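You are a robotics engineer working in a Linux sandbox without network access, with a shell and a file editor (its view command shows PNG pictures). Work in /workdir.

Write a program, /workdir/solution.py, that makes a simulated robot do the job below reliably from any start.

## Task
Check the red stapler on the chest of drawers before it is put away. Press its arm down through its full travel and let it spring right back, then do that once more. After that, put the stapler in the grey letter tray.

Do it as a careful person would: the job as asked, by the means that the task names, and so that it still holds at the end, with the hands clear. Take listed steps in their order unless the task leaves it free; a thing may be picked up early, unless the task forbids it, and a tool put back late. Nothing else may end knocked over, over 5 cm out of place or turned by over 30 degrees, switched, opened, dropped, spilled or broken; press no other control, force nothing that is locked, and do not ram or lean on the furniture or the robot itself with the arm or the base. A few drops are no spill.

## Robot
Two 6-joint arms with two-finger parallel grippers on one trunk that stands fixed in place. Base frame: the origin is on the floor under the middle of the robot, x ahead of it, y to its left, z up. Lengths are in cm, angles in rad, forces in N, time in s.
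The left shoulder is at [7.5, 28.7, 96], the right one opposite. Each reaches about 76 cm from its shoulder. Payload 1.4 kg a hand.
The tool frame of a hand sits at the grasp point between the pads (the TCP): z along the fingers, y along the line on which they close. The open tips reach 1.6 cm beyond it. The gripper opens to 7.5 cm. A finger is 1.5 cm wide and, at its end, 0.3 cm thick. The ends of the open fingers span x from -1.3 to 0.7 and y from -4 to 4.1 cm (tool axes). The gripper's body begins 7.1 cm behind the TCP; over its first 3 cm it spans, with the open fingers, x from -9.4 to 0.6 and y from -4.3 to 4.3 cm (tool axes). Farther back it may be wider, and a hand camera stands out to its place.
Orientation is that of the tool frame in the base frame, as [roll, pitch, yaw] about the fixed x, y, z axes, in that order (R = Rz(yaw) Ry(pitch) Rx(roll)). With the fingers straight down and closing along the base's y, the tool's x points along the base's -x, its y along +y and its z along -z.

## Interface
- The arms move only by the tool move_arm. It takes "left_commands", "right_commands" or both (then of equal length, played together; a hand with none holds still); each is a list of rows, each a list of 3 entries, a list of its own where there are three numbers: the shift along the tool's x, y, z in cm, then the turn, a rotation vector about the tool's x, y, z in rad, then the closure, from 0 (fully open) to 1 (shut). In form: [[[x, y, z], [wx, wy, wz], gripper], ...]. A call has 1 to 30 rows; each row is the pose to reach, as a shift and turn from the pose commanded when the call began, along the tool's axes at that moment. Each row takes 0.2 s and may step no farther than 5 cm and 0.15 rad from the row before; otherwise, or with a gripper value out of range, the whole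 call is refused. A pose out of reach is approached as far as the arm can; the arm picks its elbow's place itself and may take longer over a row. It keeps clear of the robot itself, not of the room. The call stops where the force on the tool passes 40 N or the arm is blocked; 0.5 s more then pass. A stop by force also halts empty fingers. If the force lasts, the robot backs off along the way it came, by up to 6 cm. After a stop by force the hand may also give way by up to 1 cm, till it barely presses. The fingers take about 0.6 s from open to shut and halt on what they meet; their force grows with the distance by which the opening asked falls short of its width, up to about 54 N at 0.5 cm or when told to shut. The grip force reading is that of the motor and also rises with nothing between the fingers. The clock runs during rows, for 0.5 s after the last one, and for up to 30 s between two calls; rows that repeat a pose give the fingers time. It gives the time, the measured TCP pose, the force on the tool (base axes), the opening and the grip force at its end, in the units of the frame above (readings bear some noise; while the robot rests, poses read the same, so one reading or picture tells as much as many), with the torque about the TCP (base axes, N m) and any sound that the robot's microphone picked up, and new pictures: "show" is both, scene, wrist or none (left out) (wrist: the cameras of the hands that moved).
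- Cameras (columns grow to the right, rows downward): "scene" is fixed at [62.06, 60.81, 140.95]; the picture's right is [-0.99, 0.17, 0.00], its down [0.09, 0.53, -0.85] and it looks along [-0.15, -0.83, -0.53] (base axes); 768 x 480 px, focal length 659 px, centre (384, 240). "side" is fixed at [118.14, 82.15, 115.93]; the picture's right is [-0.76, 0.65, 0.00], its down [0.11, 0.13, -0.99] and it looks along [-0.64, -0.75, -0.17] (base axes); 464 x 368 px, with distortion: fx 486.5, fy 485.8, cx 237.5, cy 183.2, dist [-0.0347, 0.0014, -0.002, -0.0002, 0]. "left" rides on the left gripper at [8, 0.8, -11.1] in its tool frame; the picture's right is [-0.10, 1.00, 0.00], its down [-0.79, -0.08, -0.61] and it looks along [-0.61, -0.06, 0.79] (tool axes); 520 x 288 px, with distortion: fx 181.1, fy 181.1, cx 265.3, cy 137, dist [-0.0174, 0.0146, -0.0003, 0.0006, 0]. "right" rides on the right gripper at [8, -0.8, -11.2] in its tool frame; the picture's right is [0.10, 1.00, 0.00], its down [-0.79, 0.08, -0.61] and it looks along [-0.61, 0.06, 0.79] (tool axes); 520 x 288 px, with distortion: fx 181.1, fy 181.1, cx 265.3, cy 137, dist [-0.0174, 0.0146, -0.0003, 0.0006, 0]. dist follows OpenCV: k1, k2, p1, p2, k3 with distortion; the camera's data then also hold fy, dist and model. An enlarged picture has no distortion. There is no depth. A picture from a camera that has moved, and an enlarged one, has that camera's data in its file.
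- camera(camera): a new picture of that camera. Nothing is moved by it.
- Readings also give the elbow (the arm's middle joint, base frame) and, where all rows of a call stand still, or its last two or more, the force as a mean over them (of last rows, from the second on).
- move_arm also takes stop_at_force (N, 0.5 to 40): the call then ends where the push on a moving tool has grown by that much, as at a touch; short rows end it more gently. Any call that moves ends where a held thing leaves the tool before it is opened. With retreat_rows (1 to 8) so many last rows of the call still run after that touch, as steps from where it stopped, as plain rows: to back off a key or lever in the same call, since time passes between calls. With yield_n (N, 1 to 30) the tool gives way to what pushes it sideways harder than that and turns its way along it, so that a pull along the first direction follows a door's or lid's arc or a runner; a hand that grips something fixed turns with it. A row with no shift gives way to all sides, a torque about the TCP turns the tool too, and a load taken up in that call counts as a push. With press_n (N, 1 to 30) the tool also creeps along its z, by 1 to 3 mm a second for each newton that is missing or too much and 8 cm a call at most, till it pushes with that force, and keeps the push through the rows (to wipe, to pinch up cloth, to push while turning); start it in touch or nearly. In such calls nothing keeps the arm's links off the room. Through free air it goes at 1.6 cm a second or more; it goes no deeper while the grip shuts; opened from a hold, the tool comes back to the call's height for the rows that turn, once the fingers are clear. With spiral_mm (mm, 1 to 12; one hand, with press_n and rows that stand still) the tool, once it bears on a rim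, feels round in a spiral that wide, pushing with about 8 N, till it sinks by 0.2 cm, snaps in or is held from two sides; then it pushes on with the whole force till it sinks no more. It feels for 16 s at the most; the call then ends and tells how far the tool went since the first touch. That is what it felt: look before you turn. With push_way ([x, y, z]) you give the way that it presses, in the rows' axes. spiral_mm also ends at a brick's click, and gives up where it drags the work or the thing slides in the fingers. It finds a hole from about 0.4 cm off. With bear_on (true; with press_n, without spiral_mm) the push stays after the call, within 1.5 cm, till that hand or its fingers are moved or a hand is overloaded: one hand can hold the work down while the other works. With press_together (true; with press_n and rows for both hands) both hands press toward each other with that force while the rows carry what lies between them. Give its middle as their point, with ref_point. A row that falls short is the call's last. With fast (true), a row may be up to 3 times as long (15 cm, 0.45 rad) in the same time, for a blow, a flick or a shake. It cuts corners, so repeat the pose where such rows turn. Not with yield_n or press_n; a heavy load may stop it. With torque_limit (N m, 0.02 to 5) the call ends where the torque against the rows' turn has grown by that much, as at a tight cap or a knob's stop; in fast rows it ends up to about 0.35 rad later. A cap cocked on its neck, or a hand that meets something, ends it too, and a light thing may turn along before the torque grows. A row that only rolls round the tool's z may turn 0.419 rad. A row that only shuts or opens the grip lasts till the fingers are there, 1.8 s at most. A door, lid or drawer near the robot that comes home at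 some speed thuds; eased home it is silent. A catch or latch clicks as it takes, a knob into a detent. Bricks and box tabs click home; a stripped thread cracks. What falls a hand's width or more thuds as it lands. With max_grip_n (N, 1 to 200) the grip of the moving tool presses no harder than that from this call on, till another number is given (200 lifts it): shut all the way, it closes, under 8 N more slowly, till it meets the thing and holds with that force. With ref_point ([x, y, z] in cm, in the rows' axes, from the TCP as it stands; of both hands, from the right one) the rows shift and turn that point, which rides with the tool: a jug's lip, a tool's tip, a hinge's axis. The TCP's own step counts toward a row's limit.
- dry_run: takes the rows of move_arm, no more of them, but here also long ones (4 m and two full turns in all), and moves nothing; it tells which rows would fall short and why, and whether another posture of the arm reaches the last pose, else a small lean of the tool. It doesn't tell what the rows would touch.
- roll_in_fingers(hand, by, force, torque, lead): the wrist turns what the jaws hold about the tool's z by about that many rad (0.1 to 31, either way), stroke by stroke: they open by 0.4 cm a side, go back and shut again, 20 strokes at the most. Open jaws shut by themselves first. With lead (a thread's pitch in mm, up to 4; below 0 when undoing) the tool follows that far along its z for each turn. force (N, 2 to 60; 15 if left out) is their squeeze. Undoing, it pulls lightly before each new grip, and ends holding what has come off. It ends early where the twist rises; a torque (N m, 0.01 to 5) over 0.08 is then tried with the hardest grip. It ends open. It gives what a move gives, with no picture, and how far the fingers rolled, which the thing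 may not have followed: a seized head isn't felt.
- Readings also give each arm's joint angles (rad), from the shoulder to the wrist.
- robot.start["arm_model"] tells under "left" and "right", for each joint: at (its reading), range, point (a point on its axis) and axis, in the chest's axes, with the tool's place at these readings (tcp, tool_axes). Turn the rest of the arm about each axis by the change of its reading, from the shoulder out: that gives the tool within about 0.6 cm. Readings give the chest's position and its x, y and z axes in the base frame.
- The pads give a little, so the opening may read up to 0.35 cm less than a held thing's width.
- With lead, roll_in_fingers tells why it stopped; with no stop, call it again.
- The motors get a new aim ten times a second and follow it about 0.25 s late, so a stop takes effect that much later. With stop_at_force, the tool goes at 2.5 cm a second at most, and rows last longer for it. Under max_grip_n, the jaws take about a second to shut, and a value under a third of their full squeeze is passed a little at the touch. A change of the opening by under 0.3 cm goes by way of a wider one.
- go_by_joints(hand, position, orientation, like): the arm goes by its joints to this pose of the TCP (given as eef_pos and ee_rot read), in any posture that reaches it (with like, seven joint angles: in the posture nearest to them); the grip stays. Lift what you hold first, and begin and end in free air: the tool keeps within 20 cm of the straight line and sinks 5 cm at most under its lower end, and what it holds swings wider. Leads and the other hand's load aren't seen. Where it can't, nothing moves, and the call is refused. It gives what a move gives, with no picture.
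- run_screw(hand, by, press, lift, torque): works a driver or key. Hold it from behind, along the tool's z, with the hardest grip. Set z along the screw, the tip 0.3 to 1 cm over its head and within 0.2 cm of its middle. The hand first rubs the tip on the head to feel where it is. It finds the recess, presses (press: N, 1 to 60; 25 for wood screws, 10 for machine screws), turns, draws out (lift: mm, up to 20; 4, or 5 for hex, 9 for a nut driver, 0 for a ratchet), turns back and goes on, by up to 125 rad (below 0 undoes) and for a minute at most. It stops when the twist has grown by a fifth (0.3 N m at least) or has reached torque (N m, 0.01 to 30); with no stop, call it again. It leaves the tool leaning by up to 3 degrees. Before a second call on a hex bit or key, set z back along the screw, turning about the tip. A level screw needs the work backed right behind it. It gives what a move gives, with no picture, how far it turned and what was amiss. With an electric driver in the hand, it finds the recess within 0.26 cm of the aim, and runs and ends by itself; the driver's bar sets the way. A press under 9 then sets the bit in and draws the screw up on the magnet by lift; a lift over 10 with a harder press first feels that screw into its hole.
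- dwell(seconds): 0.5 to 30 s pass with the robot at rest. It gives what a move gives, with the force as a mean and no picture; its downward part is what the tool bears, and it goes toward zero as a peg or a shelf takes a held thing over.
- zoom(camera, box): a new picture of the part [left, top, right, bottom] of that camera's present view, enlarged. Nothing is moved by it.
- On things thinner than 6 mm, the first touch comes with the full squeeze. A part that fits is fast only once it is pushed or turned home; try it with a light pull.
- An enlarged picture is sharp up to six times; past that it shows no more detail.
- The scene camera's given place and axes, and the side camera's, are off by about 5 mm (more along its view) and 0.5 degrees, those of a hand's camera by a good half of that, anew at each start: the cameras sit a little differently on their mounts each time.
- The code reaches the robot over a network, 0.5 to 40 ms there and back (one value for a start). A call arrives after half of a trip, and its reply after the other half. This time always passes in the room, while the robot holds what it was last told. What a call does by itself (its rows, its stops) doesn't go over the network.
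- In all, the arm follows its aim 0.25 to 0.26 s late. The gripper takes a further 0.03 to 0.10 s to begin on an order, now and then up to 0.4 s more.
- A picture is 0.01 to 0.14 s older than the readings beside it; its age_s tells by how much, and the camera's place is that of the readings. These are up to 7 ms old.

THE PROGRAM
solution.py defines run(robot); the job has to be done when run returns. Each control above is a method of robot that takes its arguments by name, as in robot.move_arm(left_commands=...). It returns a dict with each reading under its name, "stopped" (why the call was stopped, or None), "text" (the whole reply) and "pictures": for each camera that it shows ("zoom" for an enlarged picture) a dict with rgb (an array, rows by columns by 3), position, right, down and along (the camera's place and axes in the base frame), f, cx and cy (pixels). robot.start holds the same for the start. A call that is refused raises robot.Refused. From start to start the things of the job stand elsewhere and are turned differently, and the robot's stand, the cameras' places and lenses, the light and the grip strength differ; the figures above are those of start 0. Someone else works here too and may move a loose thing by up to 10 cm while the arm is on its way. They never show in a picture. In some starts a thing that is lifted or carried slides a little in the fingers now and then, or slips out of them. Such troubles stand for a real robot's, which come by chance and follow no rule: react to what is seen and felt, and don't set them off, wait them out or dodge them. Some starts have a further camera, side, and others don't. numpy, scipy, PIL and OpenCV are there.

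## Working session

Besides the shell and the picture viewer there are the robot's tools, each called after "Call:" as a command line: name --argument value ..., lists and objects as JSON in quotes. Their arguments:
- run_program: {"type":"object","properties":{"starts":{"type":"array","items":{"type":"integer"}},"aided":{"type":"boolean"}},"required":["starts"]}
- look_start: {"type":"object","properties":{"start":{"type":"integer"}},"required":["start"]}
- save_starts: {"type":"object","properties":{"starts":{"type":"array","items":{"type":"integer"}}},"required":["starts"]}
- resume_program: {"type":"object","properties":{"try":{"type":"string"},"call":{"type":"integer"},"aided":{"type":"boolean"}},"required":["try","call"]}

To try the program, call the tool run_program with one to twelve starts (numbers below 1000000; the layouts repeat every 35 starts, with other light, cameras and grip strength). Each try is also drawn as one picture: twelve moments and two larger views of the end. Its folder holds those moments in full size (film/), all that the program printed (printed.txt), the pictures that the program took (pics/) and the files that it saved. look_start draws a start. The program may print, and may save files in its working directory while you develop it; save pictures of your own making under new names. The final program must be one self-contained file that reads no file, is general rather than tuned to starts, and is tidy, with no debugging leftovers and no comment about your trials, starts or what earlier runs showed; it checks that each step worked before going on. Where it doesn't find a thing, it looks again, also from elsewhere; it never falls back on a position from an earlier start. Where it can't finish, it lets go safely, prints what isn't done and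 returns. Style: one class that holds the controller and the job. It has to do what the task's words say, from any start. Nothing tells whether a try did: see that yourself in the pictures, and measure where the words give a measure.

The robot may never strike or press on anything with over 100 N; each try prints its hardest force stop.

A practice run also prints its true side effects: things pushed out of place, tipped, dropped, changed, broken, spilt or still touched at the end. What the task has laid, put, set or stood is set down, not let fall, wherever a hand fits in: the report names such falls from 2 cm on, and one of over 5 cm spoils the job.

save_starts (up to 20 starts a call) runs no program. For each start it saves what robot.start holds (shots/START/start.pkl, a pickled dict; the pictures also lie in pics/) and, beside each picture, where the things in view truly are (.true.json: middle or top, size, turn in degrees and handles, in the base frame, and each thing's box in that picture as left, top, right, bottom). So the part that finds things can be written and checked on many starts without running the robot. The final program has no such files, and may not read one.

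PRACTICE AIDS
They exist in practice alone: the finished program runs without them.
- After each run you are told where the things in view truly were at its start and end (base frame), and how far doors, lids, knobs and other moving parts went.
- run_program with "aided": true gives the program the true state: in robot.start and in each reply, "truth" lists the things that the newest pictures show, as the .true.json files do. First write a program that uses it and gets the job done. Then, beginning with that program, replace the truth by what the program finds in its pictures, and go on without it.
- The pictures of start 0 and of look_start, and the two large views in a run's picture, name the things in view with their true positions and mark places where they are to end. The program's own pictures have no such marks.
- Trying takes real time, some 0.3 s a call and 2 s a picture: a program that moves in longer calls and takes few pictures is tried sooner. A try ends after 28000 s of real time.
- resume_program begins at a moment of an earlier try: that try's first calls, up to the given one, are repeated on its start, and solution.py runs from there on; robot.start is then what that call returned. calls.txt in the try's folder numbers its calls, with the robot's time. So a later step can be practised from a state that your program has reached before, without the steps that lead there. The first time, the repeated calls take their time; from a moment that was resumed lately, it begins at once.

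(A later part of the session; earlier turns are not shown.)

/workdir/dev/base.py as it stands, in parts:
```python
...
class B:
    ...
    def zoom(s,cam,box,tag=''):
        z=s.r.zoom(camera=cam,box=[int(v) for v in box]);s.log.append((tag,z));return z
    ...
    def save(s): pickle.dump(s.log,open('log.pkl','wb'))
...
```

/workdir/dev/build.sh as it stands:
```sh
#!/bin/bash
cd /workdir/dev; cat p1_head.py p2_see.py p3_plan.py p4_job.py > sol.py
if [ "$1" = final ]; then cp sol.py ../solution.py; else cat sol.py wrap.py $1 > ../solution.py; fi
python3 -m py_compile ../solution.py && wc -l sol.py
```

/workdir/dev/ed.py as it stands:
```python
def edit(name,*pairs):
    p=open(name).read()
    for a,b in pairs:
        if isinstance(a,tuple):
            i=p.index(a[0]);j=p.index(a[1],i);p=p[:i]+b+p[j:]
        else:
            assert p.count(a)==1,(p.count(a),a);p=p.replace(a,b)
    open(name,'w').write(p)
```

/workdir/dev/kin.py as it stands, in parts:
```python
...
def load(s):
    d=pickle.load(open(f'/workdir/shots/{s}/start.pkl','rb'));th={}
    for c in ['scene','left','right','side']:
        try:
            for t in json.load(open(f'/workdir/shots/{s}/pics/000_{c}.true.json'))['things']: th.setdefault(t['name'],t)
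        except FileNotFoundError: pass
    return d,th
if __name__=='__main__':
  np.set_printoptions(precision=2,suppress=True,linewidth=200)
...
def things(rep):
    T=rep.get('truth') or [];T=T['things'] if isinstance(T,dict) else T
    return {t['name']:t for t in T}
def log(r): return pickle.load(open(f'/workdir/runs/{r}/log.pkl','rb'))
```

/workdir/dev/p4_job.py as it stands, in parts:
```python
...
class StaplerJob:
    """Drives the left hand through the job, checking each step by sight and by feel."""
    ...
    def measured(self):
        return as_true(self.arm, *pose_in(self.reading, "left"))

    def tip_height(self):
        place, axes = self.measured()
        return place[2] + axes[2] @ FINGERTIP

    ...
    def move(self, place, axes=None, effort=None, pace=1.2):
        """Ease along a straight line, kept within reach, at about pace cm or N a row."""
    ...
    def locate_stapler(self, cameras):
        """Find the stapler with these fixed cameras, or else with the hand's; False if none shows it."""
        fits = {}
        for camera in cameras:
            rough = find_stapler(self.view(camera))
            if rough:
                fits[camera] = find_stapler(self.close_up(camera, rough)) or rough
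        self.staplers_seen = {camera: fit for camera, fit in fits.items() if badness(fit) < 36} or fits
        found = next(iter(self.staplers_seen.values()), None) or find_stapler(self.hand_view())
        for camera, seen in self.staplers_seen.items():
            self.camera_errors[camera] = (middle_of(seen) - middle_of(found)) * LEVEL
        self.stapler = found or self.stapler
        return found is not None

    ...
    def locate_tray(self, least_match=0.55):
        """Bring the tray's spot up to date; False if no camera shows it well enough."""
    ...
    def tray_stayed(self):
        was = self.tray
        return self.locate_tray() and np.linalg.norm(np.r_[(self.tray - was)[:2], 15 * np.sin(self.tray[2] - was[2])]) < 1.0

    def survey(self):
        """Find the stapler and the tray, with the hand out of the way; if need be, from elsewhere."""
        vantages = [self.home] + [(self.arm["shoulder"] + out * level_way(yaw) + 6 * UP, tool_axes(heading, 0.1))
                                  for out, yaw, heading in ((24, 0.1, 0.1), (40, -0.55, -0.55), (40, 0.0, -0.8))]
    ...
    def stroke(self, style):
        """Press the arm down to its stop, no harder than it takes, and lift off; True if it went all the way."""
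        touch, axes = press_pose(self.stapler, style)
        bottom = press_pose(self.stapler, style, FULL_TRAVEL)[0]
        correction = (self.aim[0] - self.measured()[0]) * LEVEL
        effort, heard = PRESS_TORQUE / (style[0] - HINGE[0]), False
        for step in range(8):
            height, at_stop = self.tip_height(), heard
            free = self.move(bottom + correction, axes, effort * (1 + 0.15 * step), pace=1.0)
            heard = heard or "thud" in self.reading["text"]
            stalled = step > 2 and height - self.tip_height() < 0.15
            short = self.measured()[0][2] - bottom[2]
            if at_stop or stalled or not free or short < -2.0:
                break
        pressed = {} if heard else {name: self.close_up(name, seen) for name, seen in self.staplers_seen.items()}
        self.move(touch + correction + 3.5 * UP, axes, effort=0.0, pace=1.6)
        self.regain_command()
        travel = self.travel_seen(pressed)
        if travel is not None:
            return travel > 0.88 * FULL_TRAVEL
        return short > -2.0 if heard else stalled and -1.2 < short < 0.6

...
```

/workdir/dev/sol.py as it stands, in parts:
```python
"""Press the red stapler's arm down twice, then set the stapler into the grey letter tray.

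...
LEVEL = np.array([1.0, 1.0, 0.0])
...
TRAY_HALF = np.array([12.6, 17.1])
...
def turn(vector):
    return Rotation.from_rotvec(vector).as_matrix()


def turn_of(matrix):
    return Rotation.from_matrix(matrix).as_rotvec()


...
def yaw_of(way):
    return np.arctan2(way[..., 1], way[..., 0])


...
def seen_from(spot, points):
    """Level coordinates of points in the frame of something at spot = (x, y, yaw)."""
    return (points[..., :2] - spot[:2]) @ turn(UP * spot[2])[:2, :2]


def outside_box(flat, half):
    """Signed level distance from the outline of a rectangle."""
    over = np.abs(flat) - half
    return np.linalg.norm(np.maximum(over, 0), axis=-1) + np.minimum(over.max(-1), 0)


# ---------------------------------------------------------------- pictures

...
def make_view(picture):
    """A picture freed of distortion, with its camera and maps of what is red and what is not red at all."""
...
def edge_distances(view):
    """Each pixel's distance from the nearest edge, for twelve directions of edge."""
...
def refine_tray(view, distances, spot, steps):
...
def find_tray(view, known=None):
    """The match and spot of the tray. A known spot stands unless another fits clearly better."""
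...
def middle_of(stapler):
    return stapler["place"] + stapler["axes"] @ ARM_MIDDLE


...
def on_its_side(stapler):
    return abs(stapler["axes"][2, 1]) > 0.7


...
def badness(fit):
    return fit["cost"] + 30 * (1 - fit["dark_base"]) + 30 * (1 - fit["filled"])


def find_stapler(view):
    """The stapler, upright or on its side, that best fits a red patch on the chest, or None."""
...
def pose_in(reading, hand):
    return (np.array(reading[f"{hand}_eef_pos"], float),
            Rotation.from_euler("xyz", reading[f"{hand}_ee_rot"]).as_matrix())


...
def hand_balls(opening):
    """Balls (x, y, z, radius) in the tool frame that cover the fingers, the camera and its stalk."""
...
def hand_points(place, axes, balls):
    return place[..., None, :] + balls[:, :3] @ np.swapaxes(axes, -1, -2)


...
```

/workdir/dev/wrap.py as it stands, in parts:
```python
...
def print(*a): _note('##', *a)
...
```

Call:
save_starts --starts '[359,360,361,362,363,364,365,366,367,368,369,370,371,372,373,374,375,376,377,378]'

```text
shots/359: start.pkl, pics/000_scene.true.json, pics/000_right.true.json, pics/000_left.true.json, pics/000_side.true.json
shots/360: start.pkl, pics/000_scene.true.json, pics/000_right.true.json, pics/000_left.true.json, pics/000_side.true.json
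shots/361: start.pkl, pics/000_scene.true.json, pics/000_right.true.json, pics/000_left.true.json, pics/000_side.true.json
shots/362: start.pkl, pics/000_scene.true.json, pics/000_right.true.json, pics/000_left.true.json, pics/000_side.true.json
shots/363: start.pkl, pics/000_scene.true.json, pics/000_right.true.json, pics/000_left.true.json, pics/000_side.true.json
shots/364: start.pkl, pics/000_scene.true.json, pics/000_right.true.json, pics/000_left.true.json, pics/000_side.true.json
shots/365: start.pkl, pics/000_scene.true.json, pics/000_right.true.json, pics/000_left.true.json, pics/000_side.true.json
shots/366: start.pkl, pics/000_scene.true.json, pics/000_right.true.json, pics/000_left.true.json, pics/000_side.true.json
shots/367: start.pkl, pics/000_scene.true.json, pics/000_right.true.json, pics/000_left.true.json, pics/000_side.true.json
shots/368: start.pkl, pics/000_scene.true.json, pics/000_right.true.json, pics/000_left.true.json, pics/000_side.true.json
shots/369: start.pkl, pics/000_scene.true.json, pics/000_right.true.json, pics/000_left.true.json, pics/000_side.true.json
shots/370: start.pkl, pics/000_scene.true.json, pics/000_right.true.json, pics/000_left.true.json, pics/000_side.true.json
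shots/371: start.pkl, pics/000_scene.true.json, pics/000_right.true.json, pics/000_left.true.json, pics/000_side.true.json
shots/372: start.pkl, pics/000_scene.true.json, pics/000_right.true.json, pics/000_left.true.json, pics/000_side.true.json
shots/373: start.pkl, pics/000_scene.true.json, pics/000_right.true.json, pics/000_left.true.json, pics/000_side.true.json
shots/374: start.pkl, pics/000_scene.true.json, pics/000_right.true.json, pics/000_left.true.json, pics/000_side.true.json
shots/375: start.pkl, pics/000_scene.true.json, pics/000_right.true.json, pics/000_left.true.json, pics/000_side.true.json
shots/376: start.pkl, pics/000_scene.true.json, pics/000_right.true.json, pics/000_left.true.json, pics/000_side.true.json
shots/377: start.pkl, pics/000_scene.true.json, pics/000_right.true.json, pics/000_left.true.json, pics/000_side.true.json
shots/378: start.pkl, pics/000_scene.true.json, pics/000_right.true.json, pics/000_left.true.json, pics/000_side.true.json
```

Call:
save_starts --starts '[379,380,381,382,383,384,385,386,387,388,389,390,391,392,393,394,395,396,397,398]'

```text
shots/379: start.pkl, pics/000_scene.true.json, pics/000_right.true.json, pics/000_left.true.json, pics/000_side.true.json
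shots/380: start.pkl, pics/000_scene.true.json, pics/000_right.true.json, pics/000_left.true.json, pics/000_side.true.json
shots/381: start.pkl, pics/000_scene.true.json, pics/000_right.true.json, pics/000_left.true.json, pics/000_side.true.json
shots/382: start.pkl, pics/000_scene.true.json, pics/000_right.true.json, pics/000_left.true.json, pics/000_side.true.json
shots/383: start.pkl, pics/000_scene.true.json, pics/000_right.true.json, pics/000_left.true.json, pics/000_side.true.json
shots/384: start.pkl, pics/000_scene.true.json, pics/000_right.true.json, pics/000_left.true.json, pics/000_side.true.json
shots/385: start.pkl, pics/000_scene.true.json, pics/000_right.true.json, pics/000_left.true.json, pics/000_side.true.json
shots/386: start.pkl, pics/000_scene.true.json, pics/000_right.true.json, pics/000_left.true.json, pics/000_side.true.json
shots/387: start.pkl, pics/000_scene.true.json, pics/000_right.true.json, pics/000_left.true.json, pics/000_side.true.json
shots/388: start.pkl, pics/000_scene.true.json, pics/000_right.true.json, pics/000_left.true.json, pics/000_side.true.json
shots/389: start.pkl, pics/000_scene.true.json, pics/000_right.true.json, pics/000_left.true.json, pics/000_side.true.json
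shots/390: start.pkl, pics/000_scene.true.json, pics/000_right.true.json, pics/000_left.true.json, pics/000_side.true.json
shots/391: start.pkl, pics/000_scene.true.json, pics/000_right.true.json, pics/000_left.true.json, pics/000_side.true.json
shots/392: start.pkl, pics/000_scene.true.json, pics/000_right.true.json, pics/000_left.true.json, pics/000_side.true.json
shots/393: start.pkl, pics/000_scene.true.json, pics/000_right.true.json, pics/000_left.true.json, pics/000_side.true.json
shots/394: start.pkl, pics/000_scene.true.json, pics/000_right.true.json, pics/000_left.true.json, pics/000_side.true.json
shots/395: start.pkl, pics/000_scene.true.json, pics/000_right.true.json, pics/000_left.true.json, pics/000_side.true.json
shots/396: start.pkl, pics/000_scene.true.json, pics/000_right.true.json, pics/000_left.true.json, pics/000_side.true.json
shots/397: start.pkl, pics/000_scene.true.json, pics/000_right.true.json, pics/000_left.true.json, pics/000_side.true.json
shots/398: start.pkl, pics/000_scene.true.json, pics/000_right.true.json, pics/000_left.true.json, pics/000_side.true.json
```

```bash
cd /workdir/dev && nproc; cat > tall.py <<'E'
from kin import *
from sol import *
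from multiprocessing import Pool
np.set_printoptions(precision=1,suppress=True,linewidth=200)
def one(s):
    d,th=load(s);t=th['letter tray'];T=np.r_[t['centre'][:2],np.radians(t['yaw'])];out={}
    for c in ('scene','side'):
        if c not in d['pictures']:continue
        v=make_view(d['pictures'][c]);m,spot=find_tray(v);st=find_stapler(v)
        D=edge_distances(v)
        tm,ts=refine_tray(v,D,T,(1.0,0.5,0.25))
        out[c]=dict(m=m,spot=spot,st=st,tm=tm,ts=ts)
    return s,T,th.get('stapler'),out
if __name__=='__main__':
    import sys,os
    S=sorted(int(x) for x in os.listdir('/workdir/shots') if int(x)>=int(sys.argv[1]))
    R=Pool(2).map(one,S); pickle.dump(R,open('tall.pkl','wb'))
E
cat > tall2.py <<'E'
from kin import *
from sol import *
np.set_printoptions(precision=1,suppress=True,linewidth=200)
R=pickle.load(open('tall.pkl','rb'))
print(len(R), 'starts', sum('side' in r[3] for r in R), 'with side')
for s,T,S,out in R:
    o=out['scene'];st=o['st']
    e=seen_from(T,o['spot'][:2]);ye=np.degrees((o['spot'][2]-T[2]+np.pi)%(2*np.pi)-np.pi)
    se=st and st['place'][:2]-S['centre'][:2]
    sy=st and (np.degrees(yaw_of(st['axes'][:,0]))-S['yaw'])%360-180
    if o['m']<0.6 or np.abs(e).max()>2.3 or abs((ye+90)%180-90)>4 or st is None or np.abs(se).max()>2.5 or abs(sy)>8 or on_its_side(st):
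        t=f"{s} L{s%35} scene m{o['m']:.2f} e{e} y{ye:.0f} true{o['tm']:.2f} {seen_from(T,o['ts'][:2])} | st {se} {sy and round(sy)} b{st and round(badness(st))}"
        if 'side' in out:
            o=out['side'];st=o['st'];t+=f" || side m{o['m']:.2f} e{seen_from(T,o['spot'][:2])} st {st and st['place'][:2]-S['centre'][:2]} b{st and round(badness(st))}"
        print(t)
E
export OMP_NUM_THREADS=1 OPENBLAS_NUM_THREADS=1; time python3 tall.py 0; python3 tall2.py
```

```text
2
175 starts 175 with side
48 L13 scene m0.48 e[-0.3 -0.4] y1 true0.49 [-0.4  1.7] | st [ 1. -1.] 1 b19 || side m0.79 e[1.  0.3] st [-0.2 -1.1] b20
148 L8 scene m0.51 e[-0.8 -1. ] y1 true0.51 [-0.5 -0.9] | st [-0.4  0.7] 0 b27 || side m0.63 e[4.2 0.4] st [-1.9 -2.4] b38
363 L13 scene m0.51 e[ 0.6 -0.4] y0 true0.52 [ 0.6 -0.4] | st [-0.5 -0.4] 0 b18 || side m0.73 e[0.9 0.6] st [-0.1 -1.3] b21
368 L18 scene m0.56 e[ 0.4 -1.2] y0 true0.56 [ 0.3 -1.1] | st [ 0.8 -0.4] 1 b14 || side m0.75 e[ 1.  -0.7] st [ 0.5 -0.2] b23
real	4m1.315s
user	7m49.096s
sys	0m3.274s
```

```bash
cd /workdir/runs && for d in 019* 020* 027* 028*; do echo -n "$d: "; grep -E "^[0-9]+ [0-9.]+ stroke " $d/trace.txt | sed -E 's/.* E([-0-9.]+) Fz.* a([-0-9.None]+)(.*)/\1:\2 \3/; s/!!.*(thud).*/T/; s/!! stopped.*/S/; s/!!.*//' | sed 's/^0.0:.*/|/' | tr -d ' ' | tr '\n' ' ' | cut -c1-150; echo; done | grep -v '^$'
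```

```text
019_start15: 4.8:9.0T | 4.8:9.0T | 
019_start17: 4.8:9.0T | 4.8:9.0T | 
019_start18: 4.8:9.0T | 4.8:9.0T | 
019_start19: 4.8:9.0T | 4.8:9.0T | 
019_start20: 4.8:-0.0 5.5:-0.0 | 4.8:9.0T | 4.8:9.0T | 
019_start21: 4.8:8.8T | 4.8:8.7T | 
019_start23: 4.8:8.1 5.5:9.0T | 4.8:8.2 5.5:9.0T | 
019_start4: 4.8:7.7 5.5:1.3T | 4.8:8.9T | 
020_start24: 4.8:8.8T | 4.8:8.5T | 
020_start25: 4.8:8.5 5.5:9.0T | 4.8:9.0T | 
020_start26: 4.8:-0.0 | 4.8:9.0T | 4.8:9.0T | 
020_start27: 4.8:-0.0 5.5:-0.0 6.2:-0.0 | 4.8:9.0T | 4.8:9.0T | 
020_start28: 4.8:9.0T | 4.8:8.8T | 
020_start29: 4.8:8.0 5.5:8.8T | 4.8:7.2 5.5:7.7 6.2:8.4 6.9:9.0T | 
020_start30: 4.8:9.0T | 4.8:9.0T | 
020_start31: 4.8:9.0T | 4.8:9.0T | 
020_start32: 4.8:-0.0 | 4.8:9.0T | 4.8:9.0T | 
020_start33: 4.8:9.0T | 4.8:9.0T | 
020_start34: 4.8:9.0T | 4.8:9.0T | 
020_start5: 4.8:8.6T | 4.8:9.0T | 
027_start11: 5.2:9.0T 5.9:9.0 | 5.2:8.1 5.9:8.9T 6.7:9.0 | 
027_start14: 4.8:7.8 5.5:9.0T 6.2:9.0 | 4.8:7.6 5.5:9.0T 6.2:9.0 | 
027_start15: 4.8:9.0T 5.5:9.0 | 4.8:9.0T 5.5:9.0 | 
027_start16: 4.8:8.3 5.5:9.0T 6.2:9.0 | 4.8:8.2 5.5:8.9T 6.2:9.0 | 
027_start2: 4.8:8.6T 5.5:9.0 | 4.8:8.1 5.5:9.0T 6.2:9.0 | 
027_start22: 4.8:9.0T 5.5:9.0 | 4.8:8.8T 5.5:9.0 | 
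027_start33: 4.8:9.0T 5.5:9.0 | 4.8:9.0T 5.5:9.0 | 
027_start4: 4.8:8.2 5.5:9.0T 6.2:1.2S | 4.8:8.8T 5.5:9.0 | 
027_start59: 4.8:7.7 5.5:9.0T 6.2:9.0 | 4.8:7.7 5.5:9.0T 6.2:9.0 | 
027_start6: 4.8:9.0T 5.5:9.0 | 4.8:9.0T 5.5:9.0 | 
028_start140: 4.8:9.0T 5.5:9.0 | 4.8:8.7T 5.5:9.0 | 
028_start141: 4.8:9.0T 5.5:9.0 | 4.8:9.0T 5.5:9.0 | 
028_start142: 4.8:8.5 5.5:9.0 6.2:9.0 6.9:9.0 | 4.8:8.4 5.5:9.0T 6.2:9.0 | 
028_start143: 4.8:8.0 5.5:9.0T 6.2:9.0 | 4.8:8.5 5.5:9.0T 6.2:9.0 | 
028_start144: 4.8:6.7 5.5:1.3T | 4.8:7.9 5.5:9.0T 6.2:1.2S | 
028_start145: 4.8:7.6 5.5:9.0T 6.2:9.0 | 4.8:7.5 5.5:9.0T 6.2:9.0 | 
028_start146: 4.8:9.0T 5.5:9.0 | 4.8:9.0T 5.5:9.0 | 
028_start147: 4.8:8.3T 5.5:9.0 | 4.8:8.1 5.5:9.0T 6.2:9.0 | 
028_start148: 4.8:9.0T 5.5:9.0 | 4.8:9.0T 5.5:9.0 | 
028_start149: 4.8:8.3 5.5:9.0T 6.2:9.0 | 4.8:8.0 5.5:9.0T 6.2:9.0 | 
028_start150: 4.8:9.0T 5.5:9.0 | 4.8:9.0T 5.5:9.0 | 
028_start151: 5.2:7.9 5.9:9.0T 6.7:9.0 | 5.2:8.8T 5.9:9.0 | 
```

```bash
cd /workdir/dev && cat > tblock.py <<'E'
from kin import *
from sol import *
import glob
np.set_printoptions(precision=2,suppress=True,linewidth=200)
rows=[]
for d in sorted(glob.glob('/workdir/runs/02[78]*')+glob.glob('/workdir/runs/019*')+glob.glob('/workdir/runs/020*')):
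    L=log(d.split('/')[-1]); cmd=pose_in(L[0][2],'left')
    for n,(name,kw,rep) in enumerate(L):
        if name=='go_by_joints': cmd=(np.array(kw['position']),Rot.from_euler('xyz',kw['orientation']).as_matrix())
        if 'left_commands' not in kw: continue
        poses=[(cmd[0]+cmd[1]@r[0],cmd[1]@turn(r[1])) for r in kw['left_commands']]
        prev=[x[2] for x in L[:n] if 'left_eef_pos' in x[2]][-1]
        p,R=pose_in(prev if rep['stopped'] else rep,'left')
        cmd=poses[-1]
        if kw['who'][0]=='stroke':
            rows.append((round(np.linalg.norm(cmd[0]-p),2),round(np.linalg.norm(turn_of(cmd[1]@R.T)),3),d.split('/')[-1],n,len(poses),(rep['stopped'] or '')[:18], np.array([np.linalg.norm(q[0]-p) for q in poses[-3:]])))
        if rep['stopped']: cmd=pose_in(rep,'left')
rows.sort(key=lambda r:-r[0])
for r in rows[:26]: print(*r)
E
python3 tblock.py
```

```text
8.4 0.226 027_start11 50 3  [7.7  8.16 8.4 ]
8.27 0.229 028_start151 31 3  [7.55 8.01 8.27]
7.53 0.212 027_start4 31 3 stopped in row 3 ( [6.91 7.31 7.53]
7.45 0.205 027_start11 31 3  [6.76 7.21 7.45]
7.44 0.199 027_start11 49 3  [6.74 7.19 7.44]
7.36 0.193 027_start22 42 3  [6.64 7.1  7.36]
7.32 0.198 027_start22 30 3  [6.6  7.07 7.32]
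7.31 0.206 028_start151 30 3  [6.61 7.06 7.31]
7.1 0.198 028_start151 43 3  [6.39 6.85 7.1 ]
7.09 0.206 028_start143 44 3  [6.48 6.87 7.09]
7.08 0.186 028_start140 35 3  [6.41 6.85 7.08]
7.04 0.202 028_start144 61 3 stopped in row 3 ( [6.42 6.83 7.04]
7.0 0.193 028_start140 47 3  [6.33 6.76 7.  ]
6.94 0.195 027_start59 32 3  [6.34 6.73 6.94]
6.84 0.185 028_start143 31 3  [6.24 6.63 6.84]
6.82 0.166 019_start4 30 3 stopped in row 3 ( [6.21 6.61 6.82]
6.81 0.187 027_start59 45 3  [6.21 6.6  6.81]
6.62 0.188 027_start4 30 3  [6.   6.4  6.62]
6.62 0.185 027_start4 44 3  [6.   6.4  6.62]
6.5 0.167 027_start11 48 11  [5.72 6.29 6.5 ]
6.49 0.179 028_start145 31 3  [5.94 6.3  6.49]
6.48 0.163 028_start144 36 3 stopped in row 3 ( [5.86 6.26 6.48]
6.48 0.184 028_start145 44 3  [5.93 6.29 6.48]
6.43 0.157 027_start11 30 11  [5.64 6.22 6.43]
6.41 0.162 028_start151 29 11  [5.62 6.2  6.41]
6.39 0.153 027_start22 41 11  [5.55 6.16 6.39]
```

```bash
cd /workdir/dev && python3 - <<'E'
import re
s=open('tblock.py').read()
s=s.replace("            rows.append(","            A=Arm(L[0][2],'left');q=np.array((prev if rep['stopped'] else rep)['left_joint angles'])[A.idx];q1,_=A.ik(p,R,q);q2,ok=A.ik(*cmd,q)\n            rows.append((round(np.abs(q2-q1).max(),3),q2-q1,q,d.split('/')[-1],n,(rep['stopped'] or '')[:8]))\n            (")
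s=s.replace('rows[:26]','rows[:16]')
open('tblock2.py','w').write(s)
E
python3 tblock2.py
```

```text
0.144 [-0.01  0.05  0.04  0.14 -0.    0.01] [ 0.46  1.23  0.74  0.1   1.56 -0.35] 028_start151 31 
0.138 [-0.    0.06  0.03  0.14 -0.    0.01] [ 0.46  1.19  0.82  0.08  1.56 -0.36] 027_start11 50 
0.135 [-0.01  0.04  0.03  0.13 -0.    0.01] [ 0.46  1.23  0.74  0.09  1.57 -0.35] 028_start151 30 
0.132 [-0.    0.05  0.02  0.13 -0.01  0.01] [ 0.46  1.22  0.76  0.09  1.57 -0.34] 028_start151 43 
0.127 [-0.    0.05  0.03  0.13 -0.01  0.01] [ 0.45  1.2   0.8   0.1   1.56 -0.37] 027_start11 31 
0.127 [0.   0.05 0.02 0.13 0.01 0.01] [ 0.28  1.13  0.87  0.17  1.09 -0.71] 028_start143 44 
0.126 [-0.01  0.04  0.03  0.13 -0.    0.01] [ 0.44  1.28  0.78 -0.07  1.44 -0.92] 027_start22 30 
0.126 [-0.    0.05  0.03  0.13  0.01  0.01] [ 0.4   1.23  0.76  0.21  1.1  -0.69] 027_start4 31 stopped 
0.123 [-0.    0.04  0.03  0.12  0.    0.01] [ 0.49  1.11  0.95 -0.07  1.52 -0.47] 028_start140 47 
0.122 [-0.    0.05  0.02  0.12 -0.    0.01] [ 0.46  1.19  0.82  0.08  1.55 -0.36] 027_start11 49 
0.122 [-0.    0.05  0.03  0.12  0.   -0.  ] [ 0.37  1.13  0.87  0.19  1.48 -0.08] 027_start59 32 
0.118 [0.   0.04 0.04 0.12 0.01 0.01] [ 0.41  1.22  0.78  0.19  1.14 -0.68] 028_start144 61 stopped 
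0.115 [-0.    0.04  0.03  0.12 -0.    0.02] [ 0.43  1.28  0.77 -0.05  1.43 -0.91] 027_start22 42 
0.112 [-0.    0.04  0.03  0.11  0.01  0.01] [ 0.4   1.23  0.76  0.21  1.1  -0.69] 027_start4 30 
0.112 [-0.    0.04  0.02  0.11  0.   -0.  ] [ 0.37  1.13  0.87  0.18  1.48 -0.08] 027_start59 31 
0.112 [0.   0.04 0.02 0.11 0.01 0.01] [ 0.28  1.13  0.87  0.17  1.09 -0.71] 028_start143 43 
```

```bash
cd /workdir/dev && ls /workdir/runs/028_start144/film /workdir/runs/027_start4/film; python3 - <<'E'
from kin import *
from sol import *
np.set_printoptions(precision=1,suppress=True,linewidth=200)
for r,n in (('028_start144',60),('027_start4',30),('028_start143',44),('027_start11',50)):
    L=log(r);kw,rep=L[n][1:];p,R=pose_in(rep,'left');p=p-kw['bias'];R=kw['skew'].T@R
    b=hand_balls(0);P=hand_points(p,R,b)
    print(r,p,'tray',kw['tray'],things(rep).get('letter tray',{}).get('centre'),'stapler',kw['stapler']['place'])
    for i in range(7): print('  ',b[i],P[i],'beside tray',outside_box(seen_from(kw['tray'],P[i]),TRAY_HALF).round(1),'in stapler',(P[i]-kw['stapler']['place'])@kw['stapler']['axes'])
E
```

```text
/workdir/runs/027_start4/film:
00_0s.png
01_3s.png
02_17s.png
03_32s.png
04_44s.png
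05_58s.png
06_66s.png
07_76s.png
08_85s.png
09_100s.png
10_109s.png
11_119s.png

/workdir/runs/028_start144/film:
00_0s.png
01_3s.png
02_27s.png
03_34s.png
04_49s.png
05_61s.png
06_78s.png
07_84s.png
08_100s.png
09_110s.png
10_129s.png
11_137s.png
028_start144 [66.4 -3.1 84.7] tray [ 47.2 -10.    3.9] [48.0, -9.1, 83.2] stapler [63.5 -0.4 80. ]
   [  8.7   0.9 -12.    1.7] [61.7 11.  84.2] beside tray 12.3 in stapler [-9.2  6.9  4.2]
   [  6.5   0.7 -11.9   0.8] [61.4  9.5 85.8] beside tray 11.0 in stapler [-8.4  5.6  5.8]
   [  4.5   0.5 -11.8   0.8] [61.1  8.1 87.2] beside tray 9.9 in stapler [-7.6  4.4  7.2]
   [  2.    0.3 -11.7   0.8] [60.8  6.4 89.1] beside tray 8.5 in stapler [-6.7  3.   9.1]
   [ 0.   0.  -7.3  1. ] [62.6  2.  88.3] beside tray 6.8 in stapler [-2.3  1.1  8.3]
   [ 0.  -4.  -7.3  1. ] [59.2  0.5 86.8] beside tray 3.3 in stapler [-3.7 -2.3  6.8]
   [ 0.   4.  -7.3  1. ] [66.1  3.4 89.8] beside tray 10.3 in stapler [-0.9  4.6  9.8]
027_start4 [68.7 -1.8 85.3] tray [49.8 -8.2  3.9] [48.0, -9.1, 83.2] stapler [65.6  0.8 80. ]
   [  8.7   0.9 -12.    1.7] [64.2 12.3 84.7] beside tray 11.9 in stapler [-9.1  7.2  4.7]
   [  6.5   0.7 -11.9   0.8] [63.9 10.8 86.3] beside tray 10.7 in stapler [-8.2  5.9  6.3]
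   [  4.5   0.5 -11.8   0.8] [63.5  9.5 87.7] beside tray 9.5 in stapler [-7.5  4.7  7.7]
   [  2.    0.3 -11.7   0.8] [63.2  7.8 89.6] beside tray 8.1 in stapler [-6.6  3.2  9.6]
   [ 0.   0.  -7.3  1. ] [65.   3.3 88.9] beside tray 6.5 in stapler [-2.2  1.3  8.9]
   [ 0.  -4.  -7.3  1. ] [61.5  1.9 87.3] beside tray 3.0 in stapler [-3.6 -2.1  7.3]
   [ 0.   4.  -7.3  1. ] [68.4  4.7 90.4] beside tray 9.9 in stapler [-0.8  4.7 10.4]
028_start143 [70.9  7.4 85. ] tray [51.  -7.   5.6] [50.3, -8.2, 83.2] stapler [68.  10.2 80. ]
   [  8.7   0.9 -12.    1.7] [64.7 20.9 85.2] beside tray 13.1 in stapler [-10.1   4.6   5.2]
   [  6.5   0.7 -11.9   0.8] [64.6 19.3 86.7] beside tray 11.8 in stapler [-9.   3.5  6.7]
   [  4.5   0.5 -11.8   0.8] [64.5 17.8 88.1] beside tray 10.7 in stapler [-8.   2.5  8.1]
   [  2.    0.3 -11.7   0.8] [64.4 16.1 89.9] beside tray 9.2 in stapler [-6.7  1.2  9.9]
   [ 0.   0.  -7.3  1. ] [66.7 11.9 88.9] beside tray 7.5 in stapler [-2.1  0.1  8.9]
   [ 0.  -4.  -7.3  1. ] [63.4 10.1 87.5] beside tray 4.0 in stapler [-3.  -3.5  7.5]
   [ 0.   4.  -7.3  1. ] [70.  13.7 90.4] beside tray 10.9 in stapler [-1.2  3.7 10.4]
027_start11 [70.5  0.6 85.3] tray [ 53.  -13.8   3.9] [51.8, -14.6, 83.2] stapler [67.3  0.9 80. ]
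   [  8.7   0.9 -12.    1.7] [59.8 10.9 84.7] beside tray 9.3 in stapler [-8.4  9.1  4.7]
   [  6.5   0.7 -11.9   0.8] [60.2  9.4 86.3] beside tray 8.7 in stapler [-7.8  7.7  6.3]
   [  4.5   0.5 -11.8   0.8] [60.6  8.1 87.7] beside tray 8.0 in stapler [-7.3  6.4  7.8]
   [  2.    0.3 -11.7   0.8] [61.1  6.5 89.6] beside tray 7.3 in stapler [-6.6  4.9  9.6]
   [ 0.   0.  -7.3  1. ] [64.8  3.4 88.9] beside tray 7.8 in stapler [-2.6  2.2  8.9]
   [ 0.  -4.  -7.3  1. ] [62.5  0.5 87.4] beside tray 4.1 in stapler [-4.7 -0.9  7.4]
   [ 0.   4.  -7.3  1. ] [67.2  6.3 90.4] beside tray 11.5 in stapler [-0.6  5.3 10.4]
```

```bash
cd /workdir && python3 - <<'E'
from PIL import Image
ims=[Image.open(f).convert('RGB') for f in ('runs/028_start144/film/05_61s.png','runs/027_start4/film/04_44s.png')]
print([i.size for i in ims])
import subprocess
W,H=ims[0].size
out=Image.new('RGB',(1280,560))
for k,i in enumerate(ims):
    out.paste(i.crop((int(.42*W),int(.22*H),int(.72*W),int(.22*H)+int(.3*W*560/640))).resize((640,560),Image.LANCZOS),(640*k,0))
out.save('pics/a.png')
E
grep -E "^[0-9]+ [0-9.]+ stroke" runs/027_start4/trace.txt | cut -c1-60
```

```text
[(640, 400), (640, 400)]
29 35.0 stroke [68.53 -1.95 85.49] e [ 0.16 -0.3   0.32] E4.
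30 36.2 stroke [68.69 -1.84 85.31] e [ 0.32 -0.19  0.14] E5.
31 37.8 stroke [69.54 -2.32 86.68] e [ 1.18 -0.67  1.51] E6.
32 39.3 stroke [67.16 -1.03 87.87] e [-0.9   0.31 -2.49] E0.
43 48.7 stroke [68.95 -1.71 85.4 ] e [0.46 0.12 0.23] E4.8 F
44 49.8 stroke [68.94 -1.76 85.26] e [0.45 0.07 0.08] E5.5 F
45 52.1 stroke [68.   -1.51 89.17] e [-0.15 -0.01 -1.19] E0.
```

View /workdir/pics/a.png

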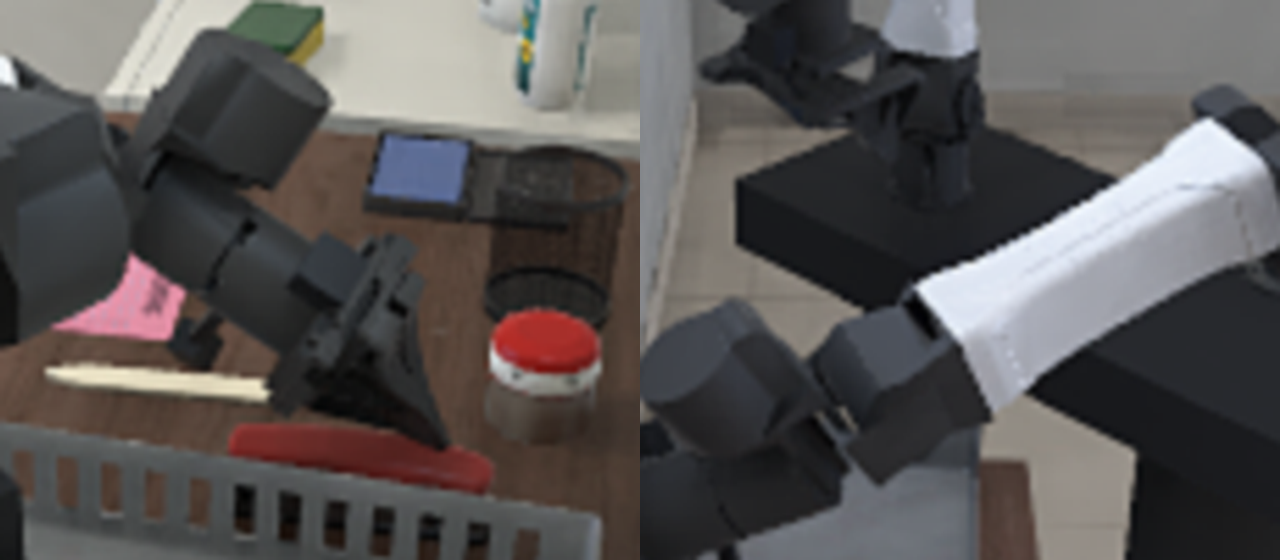

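```bash
cd /workdir && cat > solution.py <<'E'
import numpy as np
from scipy.spatial.transform import Rotation as R
def run(robot):
    r=robot.start
    A=R.from_euler('xyz',r['left_ee_rot']).as_matrix()
    def show(r,t):
        T={x['name']:x for x in (r['truth']['things'] if isinstance(r['truth'],dict) else r['truth'])}
        print(t,r['left_eef_pos'],r['left_wrist_force'],r['left_wrist_torque'],(r['stopped'] or '')[:80],T.get('stapler arm',{}).get('now'))
    for c in ('scene','side'):
        p=robot.camera(camera=c)['pictures'][c]
        o=np.array(r['left_eef_pos'])-6*A[:,2]-p['position'];d=o@p['along'];u=p['cx']+p['f']*(o@p['right'])/d;v=p['cy']+p['f']*(o@p['down'])/d;h=12*p['f']/d
        try: robot.zoom(camera=c,box=[int(u-h),int(v-h),int(u+h),int(v+h)])
        except robot.Refused as e: print(e)
    r=robot.move_arm(left_commands=[[[0,0,0],[0,0,0],1]]*8);show(r,'still')
    r=robot.move_arm(left_commands=[[(A.T@[0,0,-0.08*k]).tolist(),[0,0,0],1] for k in range(1,16)]);show(r,'slow')
E
```

```text
(no output)
```

Call:
resume_program --try "028_start144" --call 60 --aided true

```text
start 144: the program ran to its end; ended at 68 s after 6 calls; force stops 0; side effects: stapler arm is still touched; picture: runs/034_start144/film.png
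truly, at the start (base frame, cm): stapler arm middle [64.4, 0.0, 84.1], turned to -0.0 degrees (shut 0.0, open 9.0); stapler middle [64.5, -0.1, 81.6], turned 135.0 degrees; tray top [48.0, -9.1, 80.4], turned -138.0 degrees; letter tray middle [48.0, -9.1, 83.2], turned -138.0 degrees
truly, at the end (base frame, cm): stapler arm middle [64.4, -0.1, 83.9], turned to 2.5 degrees (shut 0.0, open 9.0); stapler middle [64.5, -0.1, 81.6], turned 135.0 degrees; tray top [48.0, -9.1, 80.4], turned -138.0 degrees; dial middle [79.2, 1.4, 84.8], turned to 0.0 degrees (shut 0.0, open 355.0); kitchen timer middle [79.2, 1.4, 81.7], turned -135.0 degrees; cream paper creaser middle [62.7, 15.6, 80.3], turned 138.0 degrees; letter tray middle [48.0, -9.1, 83.2], turned -138.0 degrees; pen pot middle [88.4, 10.6, 84.9], turned 135.0 degrees; top chest drawer middle [62.9, 13.5, 67.9], slid to 0.0 (shut 0.0, open 34.3); index card middle [67.1, 27.5, 80.1], turned -133.0 degrees; second chest drawer middle [62.8, 13.5, 51.5], slid to 0.0 (shut 0.0, open 34.3); ink pad middle [95.4, 26.2, 80.8], turned -135.0 degrees; rubber stamp middle [77.7, 38.1, 83.9], turned -135.0 degrees
truly, parts that move: stapler arm turns from 0 (shut) to 9 (open) degrees: -0 at the start, -0 to 9 on the way, 2.5 at the end; dial turns from 0 (shut) to 355 (open) degrees: 0 at the start, 0 to 0 on the way, 0 at the end; top chest drawer slides from 0 (shut) to 343 (open) mm: 0 at the start, 0 to 0 on the way, 0 at the end; second chest drawer slides from 0 (shut) to 343 (open) mm: 0 at the start, 0 to 0 on the way, 0 at the end
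still [68.14, -2.14, 85.13] [3.1, -2.0, 0.0] [-0.07, -0.05, 0.0] stopped in row 8 (left hand): the arm was blocked (hand on something outside); t 1.6
slow [68.05, -2.14, 84.92] [3.6, -2.2, 1.0] [0.0, 0.06, 0.01]  2.5
```

Call:
resume_program --try "027_start11" --call 50 --aided true

```text
start 11: the program ran to its end; ended at 63 s after 6 calls; force stops 0; side effects: stapler arm is still touched; picture: runs/035_start11/film.png
truly, at the start (base frame, cm): stapler arm middle [66.3, 0.2, 84.1], turned to -0.0 degrees (shut 0.0, open 9.0); stapler middle [66.4, 0.2, 81.6], turned 174.0 degrees; tray top [51.8, -14.6, 80.4], turned -135.0 degrees; letter tray middle [51.8, -14.6, 83.2], turned -135.0 degrees
truly, at the end (base frame, cm): stapler arm middle [66.3, 0.2, 83.9], turned to 1.6 degrees (shut 0.0, open 9.0); stapler middle [66.4, 0.2, 81.6], turned 174.0 degrees; tray top [51.8, -14.6, 80.4], turned -135.0 degrees; dial middle [82.7, -2.1, 84.8], turned to 0.0 degrees (shut 0.0, open 355.0); kitchen timer middle [82.7, -2.1, 81.7], turned -135.0 degrees; cream paper creaser middle [67.3, 13.1, 80.3], turned 138.0 degrees; top chest drawer middle [66.4, 9.9, 67.9], slid to 0.0 (shut 0.0, open 34.3); pen pot middle [91.9, 7.1, 84.9], turned 135.0 degrees; letter tray middle [51.8, -14.6, 83.2], turned -135.0 degrees; index card middle [71.6, 25.0, 80.1], turned -133.0 degrees; second chest drawer middle [66.4, 10.0, 51.5], slid to 0.0 (shut 0.0, open 34.3); ink pad middle [99.0, 22.6, 80.8], turned -135.0 degrees; rubber stamp middle [82.2, 35.6, 83.9], turned -135.0 degrees
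truly, parts that move: stapler arm turns from 0 (shut) to 9 (open) degrees: -0 at the start, -0 to 9 on the way, 1.6 at the end; top chest drawer slides from 0 (shut) to 343 (open) mm: 0 at the start, 0 to 0 on the way, 0 at the end; dial turns from 0 (shut) to 355 (open) degrees: 0 at the start, 0 to 0 on the way, 0 at the end; second chest drawer slides from 0 (shut) to 343 (open) mm: 0 at the start, 0 to 0 on the way, 0 at the end
still [69.3, -0.14, 85.54] [-5.6, 1.5, 5.8] [-0.04, -0.16, 0.03]  9.0
slow [70.35, -0.65, 86.94] [1.0, -1.4, 0.3] [-0.02, -0.15, 0.02] stopped in row 15 (left hand): the arm was blocked (hand on something outside);  1.6
```

```bash
cd /workdir/dev && python3 - <<'E'
from ed import edit
edit('p4_job.py',
('''        for camera, seen in self.staplers_seen.items():
            self.camera_errors[camera] = (middle_of(seen) - middle_of(found)) * LEVEL
''','''        for camera, fit in fits.items():
            error = (middle_of(fit) - middle_of(found)) * LEVEL
            if np.linalg.norm(error) < 5:
                self.camera_errors[camera] = error
'''),
('''            height, at_stop = self.tip_height(), heard
            free = self.move(bottom + correction, axes, effort * (1 + 0.15 * step), pace=1.0)
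            heard = heard or "thud" in self.reading["text"]
            stalled = step > 2 and height - self.tip_height() < 0.15
            short = self.measured()[0][2] - bottom[2]
            if at_stop or stalled or not free or short < -2.0:
                break
''','''            height, at_stop = self.tip_height(), heard
            free = self.move(bottom + correction, axes, effort * (1 + 0.15 * step), pace=1.0)
            heard = heard or "thud" in self.reading["text"]
            held_by_spring = "blocked" in self.reading["text"] and not heard
            stalled = step > 2 and height - self.tip_height() < 0.15
            short = self.measured()[0][2] - bottom[2]
            if at_stop or stalled or short < -2.0 or not (free or held_by_spring):
                break
'''),
('''        was = self.tray
        return self.locate_tray() and np.linalg.norm(np.r_[(self.tray - was)[:2], 15 * np.sin(self.tray[2] - was[2])]) < 1.0
''','''        was = self.tray
        if not self.locate_tray():
            return False
        x, y, yaw = self.tray - was
        return np.linalg.norm([x, y, 15 * np.sin(yaw)]) < 1.0
'''))
E
cat > x_block.py <<'E'

PRESS_TORQUE = 42.0
_pp = plan_press
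def plan_press(*a):
    s, c = _pp(*a); s = s.copy(); s[0] = 2.2
    return s, c
StaplerJob.put_away = lambda self: None
E
./build.sh x_block.py
```

```text
1110 sol.py
```

Call:
run_program --starts '[144,4]' --aided true

```text
start 144: the program ran to its end; ended at 81 s after 66 calls; force stops 0; side effects: none; picture: runs/036_start144/film.png
truly, at the start (base frame, cm): stapler arm middle [64.4, 0.0, 84.1], turned to -0.0 degrees (shut 0.0, open 9.0); stapler middle [64.5, -0.1, 81.6], turned 135.0 degrees; tray top [48.0, -9.1, 80.4], turned -138.0 degrees; letter tray middle [48.0, -9.1, 83.2], turned -138.0 degrees
truly, at the end (base frame, cm): stapler arm middle [64.5, -0.1, 84.1], turned to -0.0 degrees (shut 0.0, open 9.0); stapler middle [64.6, -0.2, 81.6], turned 135.0 degrees; tray top [48.0, -9.1, 80.4], turned -138.0 degrees; letter tray middle [48.0, -9.1, 83.2], turned -138.0 degrees
truly, parts that move: stapler arm turns from 0 (shut) to 9 (open) degrees: -0 at the start, -0 to 7.2 on the way, -0 at the end; dial turns from 0 (shut) to 355 (open) degrees: 0 at the start, 0 to 0 on the way, 0 at the end; top chest drawer slides from 0 (shut) to 343 (open) mm: 0 at the start, 0 to 0 on the way, 0 at the end; second chest drawer slides from 0 (shut) to 343 (open) mm: 0 at the start, 0 to 0 on the way, 0 at the end
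## Done P P STOP@36 STOP@37 STOP@56 STOP@57

start 4: the program ran to its end; ended at 65 s after 54 calls; force stops 0; side effects: none; picture: runs/036_start4/film.png
truly, at the start (base frame, cm): stapler arm middle [64.4, 0.0, 84.1], turned to -0.0 degrees (shut 0.0, open 9.0); stapler middle [64.5, -0.1, 81.6], turned 135.0 degrees; tray top [48.0, -9.1, 80.4], turned -138.0 degrees; letter tray middle [48.0, -9.1, 83.2], turned -138.0 degrees; cream paper creaser middle [62.7, 15.6, 80.3], turned 138.0 degrees
truly, at the end (base frame, cm): stapler arm middle [64.3, 0.0, 84.1], turned to -0.0 degrees (shut 0.0, open 9.0); stapler middle [64.4, -0.1, 81.6], turned 135.0 degrees; tray top [48.0, -9.1, 80.4], turned -138.0 degrees; letter tray middle [48.0, -9.1, 83.2], turned -138.0 degrees; cream paper creaser middle [62.7, 15.6, 80.3], turned 138.0 degrees
truly, parts that move: stapler arm turns from 0 (shut) to 9 (open) degrees: -0 at the start, -0 to 9 on the way, -0 at the end; dial turns from 0 (shut) to 355 (open) degrees: 0 at the start, 0 to 0 on the way, 0 at the end; top chest drawer slides from 0 (shut) to 343 (open) mm: 0 at the start, 0 to 0 on the way, 0 at the end; second chest drawer slides from 0 (shut) to 343 (open) mm: 0 at the start, 0 to 0 on the way, 0 at the end
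## Done P P STOP@32 STOP@46
```

```bash
cd /workdir/runs && cat > ../dev/strokes.sh <<'E'
#!/bin/bash
cd /workdir/runs
for d in $1*; do echo -n "$d: "; grep -E "^[0-9]+ [0-9.]+ stroke " $d/trace.txt | sed -E 's/.* E([-0-9.]+) Fz.* a([-0-9.None]+)(.*)/\1:\2 \3/; s/!! stopped.*thud.*/TS/; s/!!.*(thud).*/T/; s/!! stopped.*/S/; s/!!.*//' | sed 's/^0.0:.*/|/' | tr -d ' ' | tr '\n' ' ' | cut -c1-170; done
E
chmod +x ../dev/strokes.sh; ../dev/strokes.sh 036
```

```text
036_start144: 5.2:6.2 6.0:0.4S 6.7:0.6TS | 5.2:6.4 6.0:7.2 6.7:0.4S 7.5:1.2TS | 
036_start4: 5.2:6.7 6.0:7.6 6.7:8.7T 7.5:0.8S | 5.2:7.2 6.0:9.0T 6.7:1.0S | 
```

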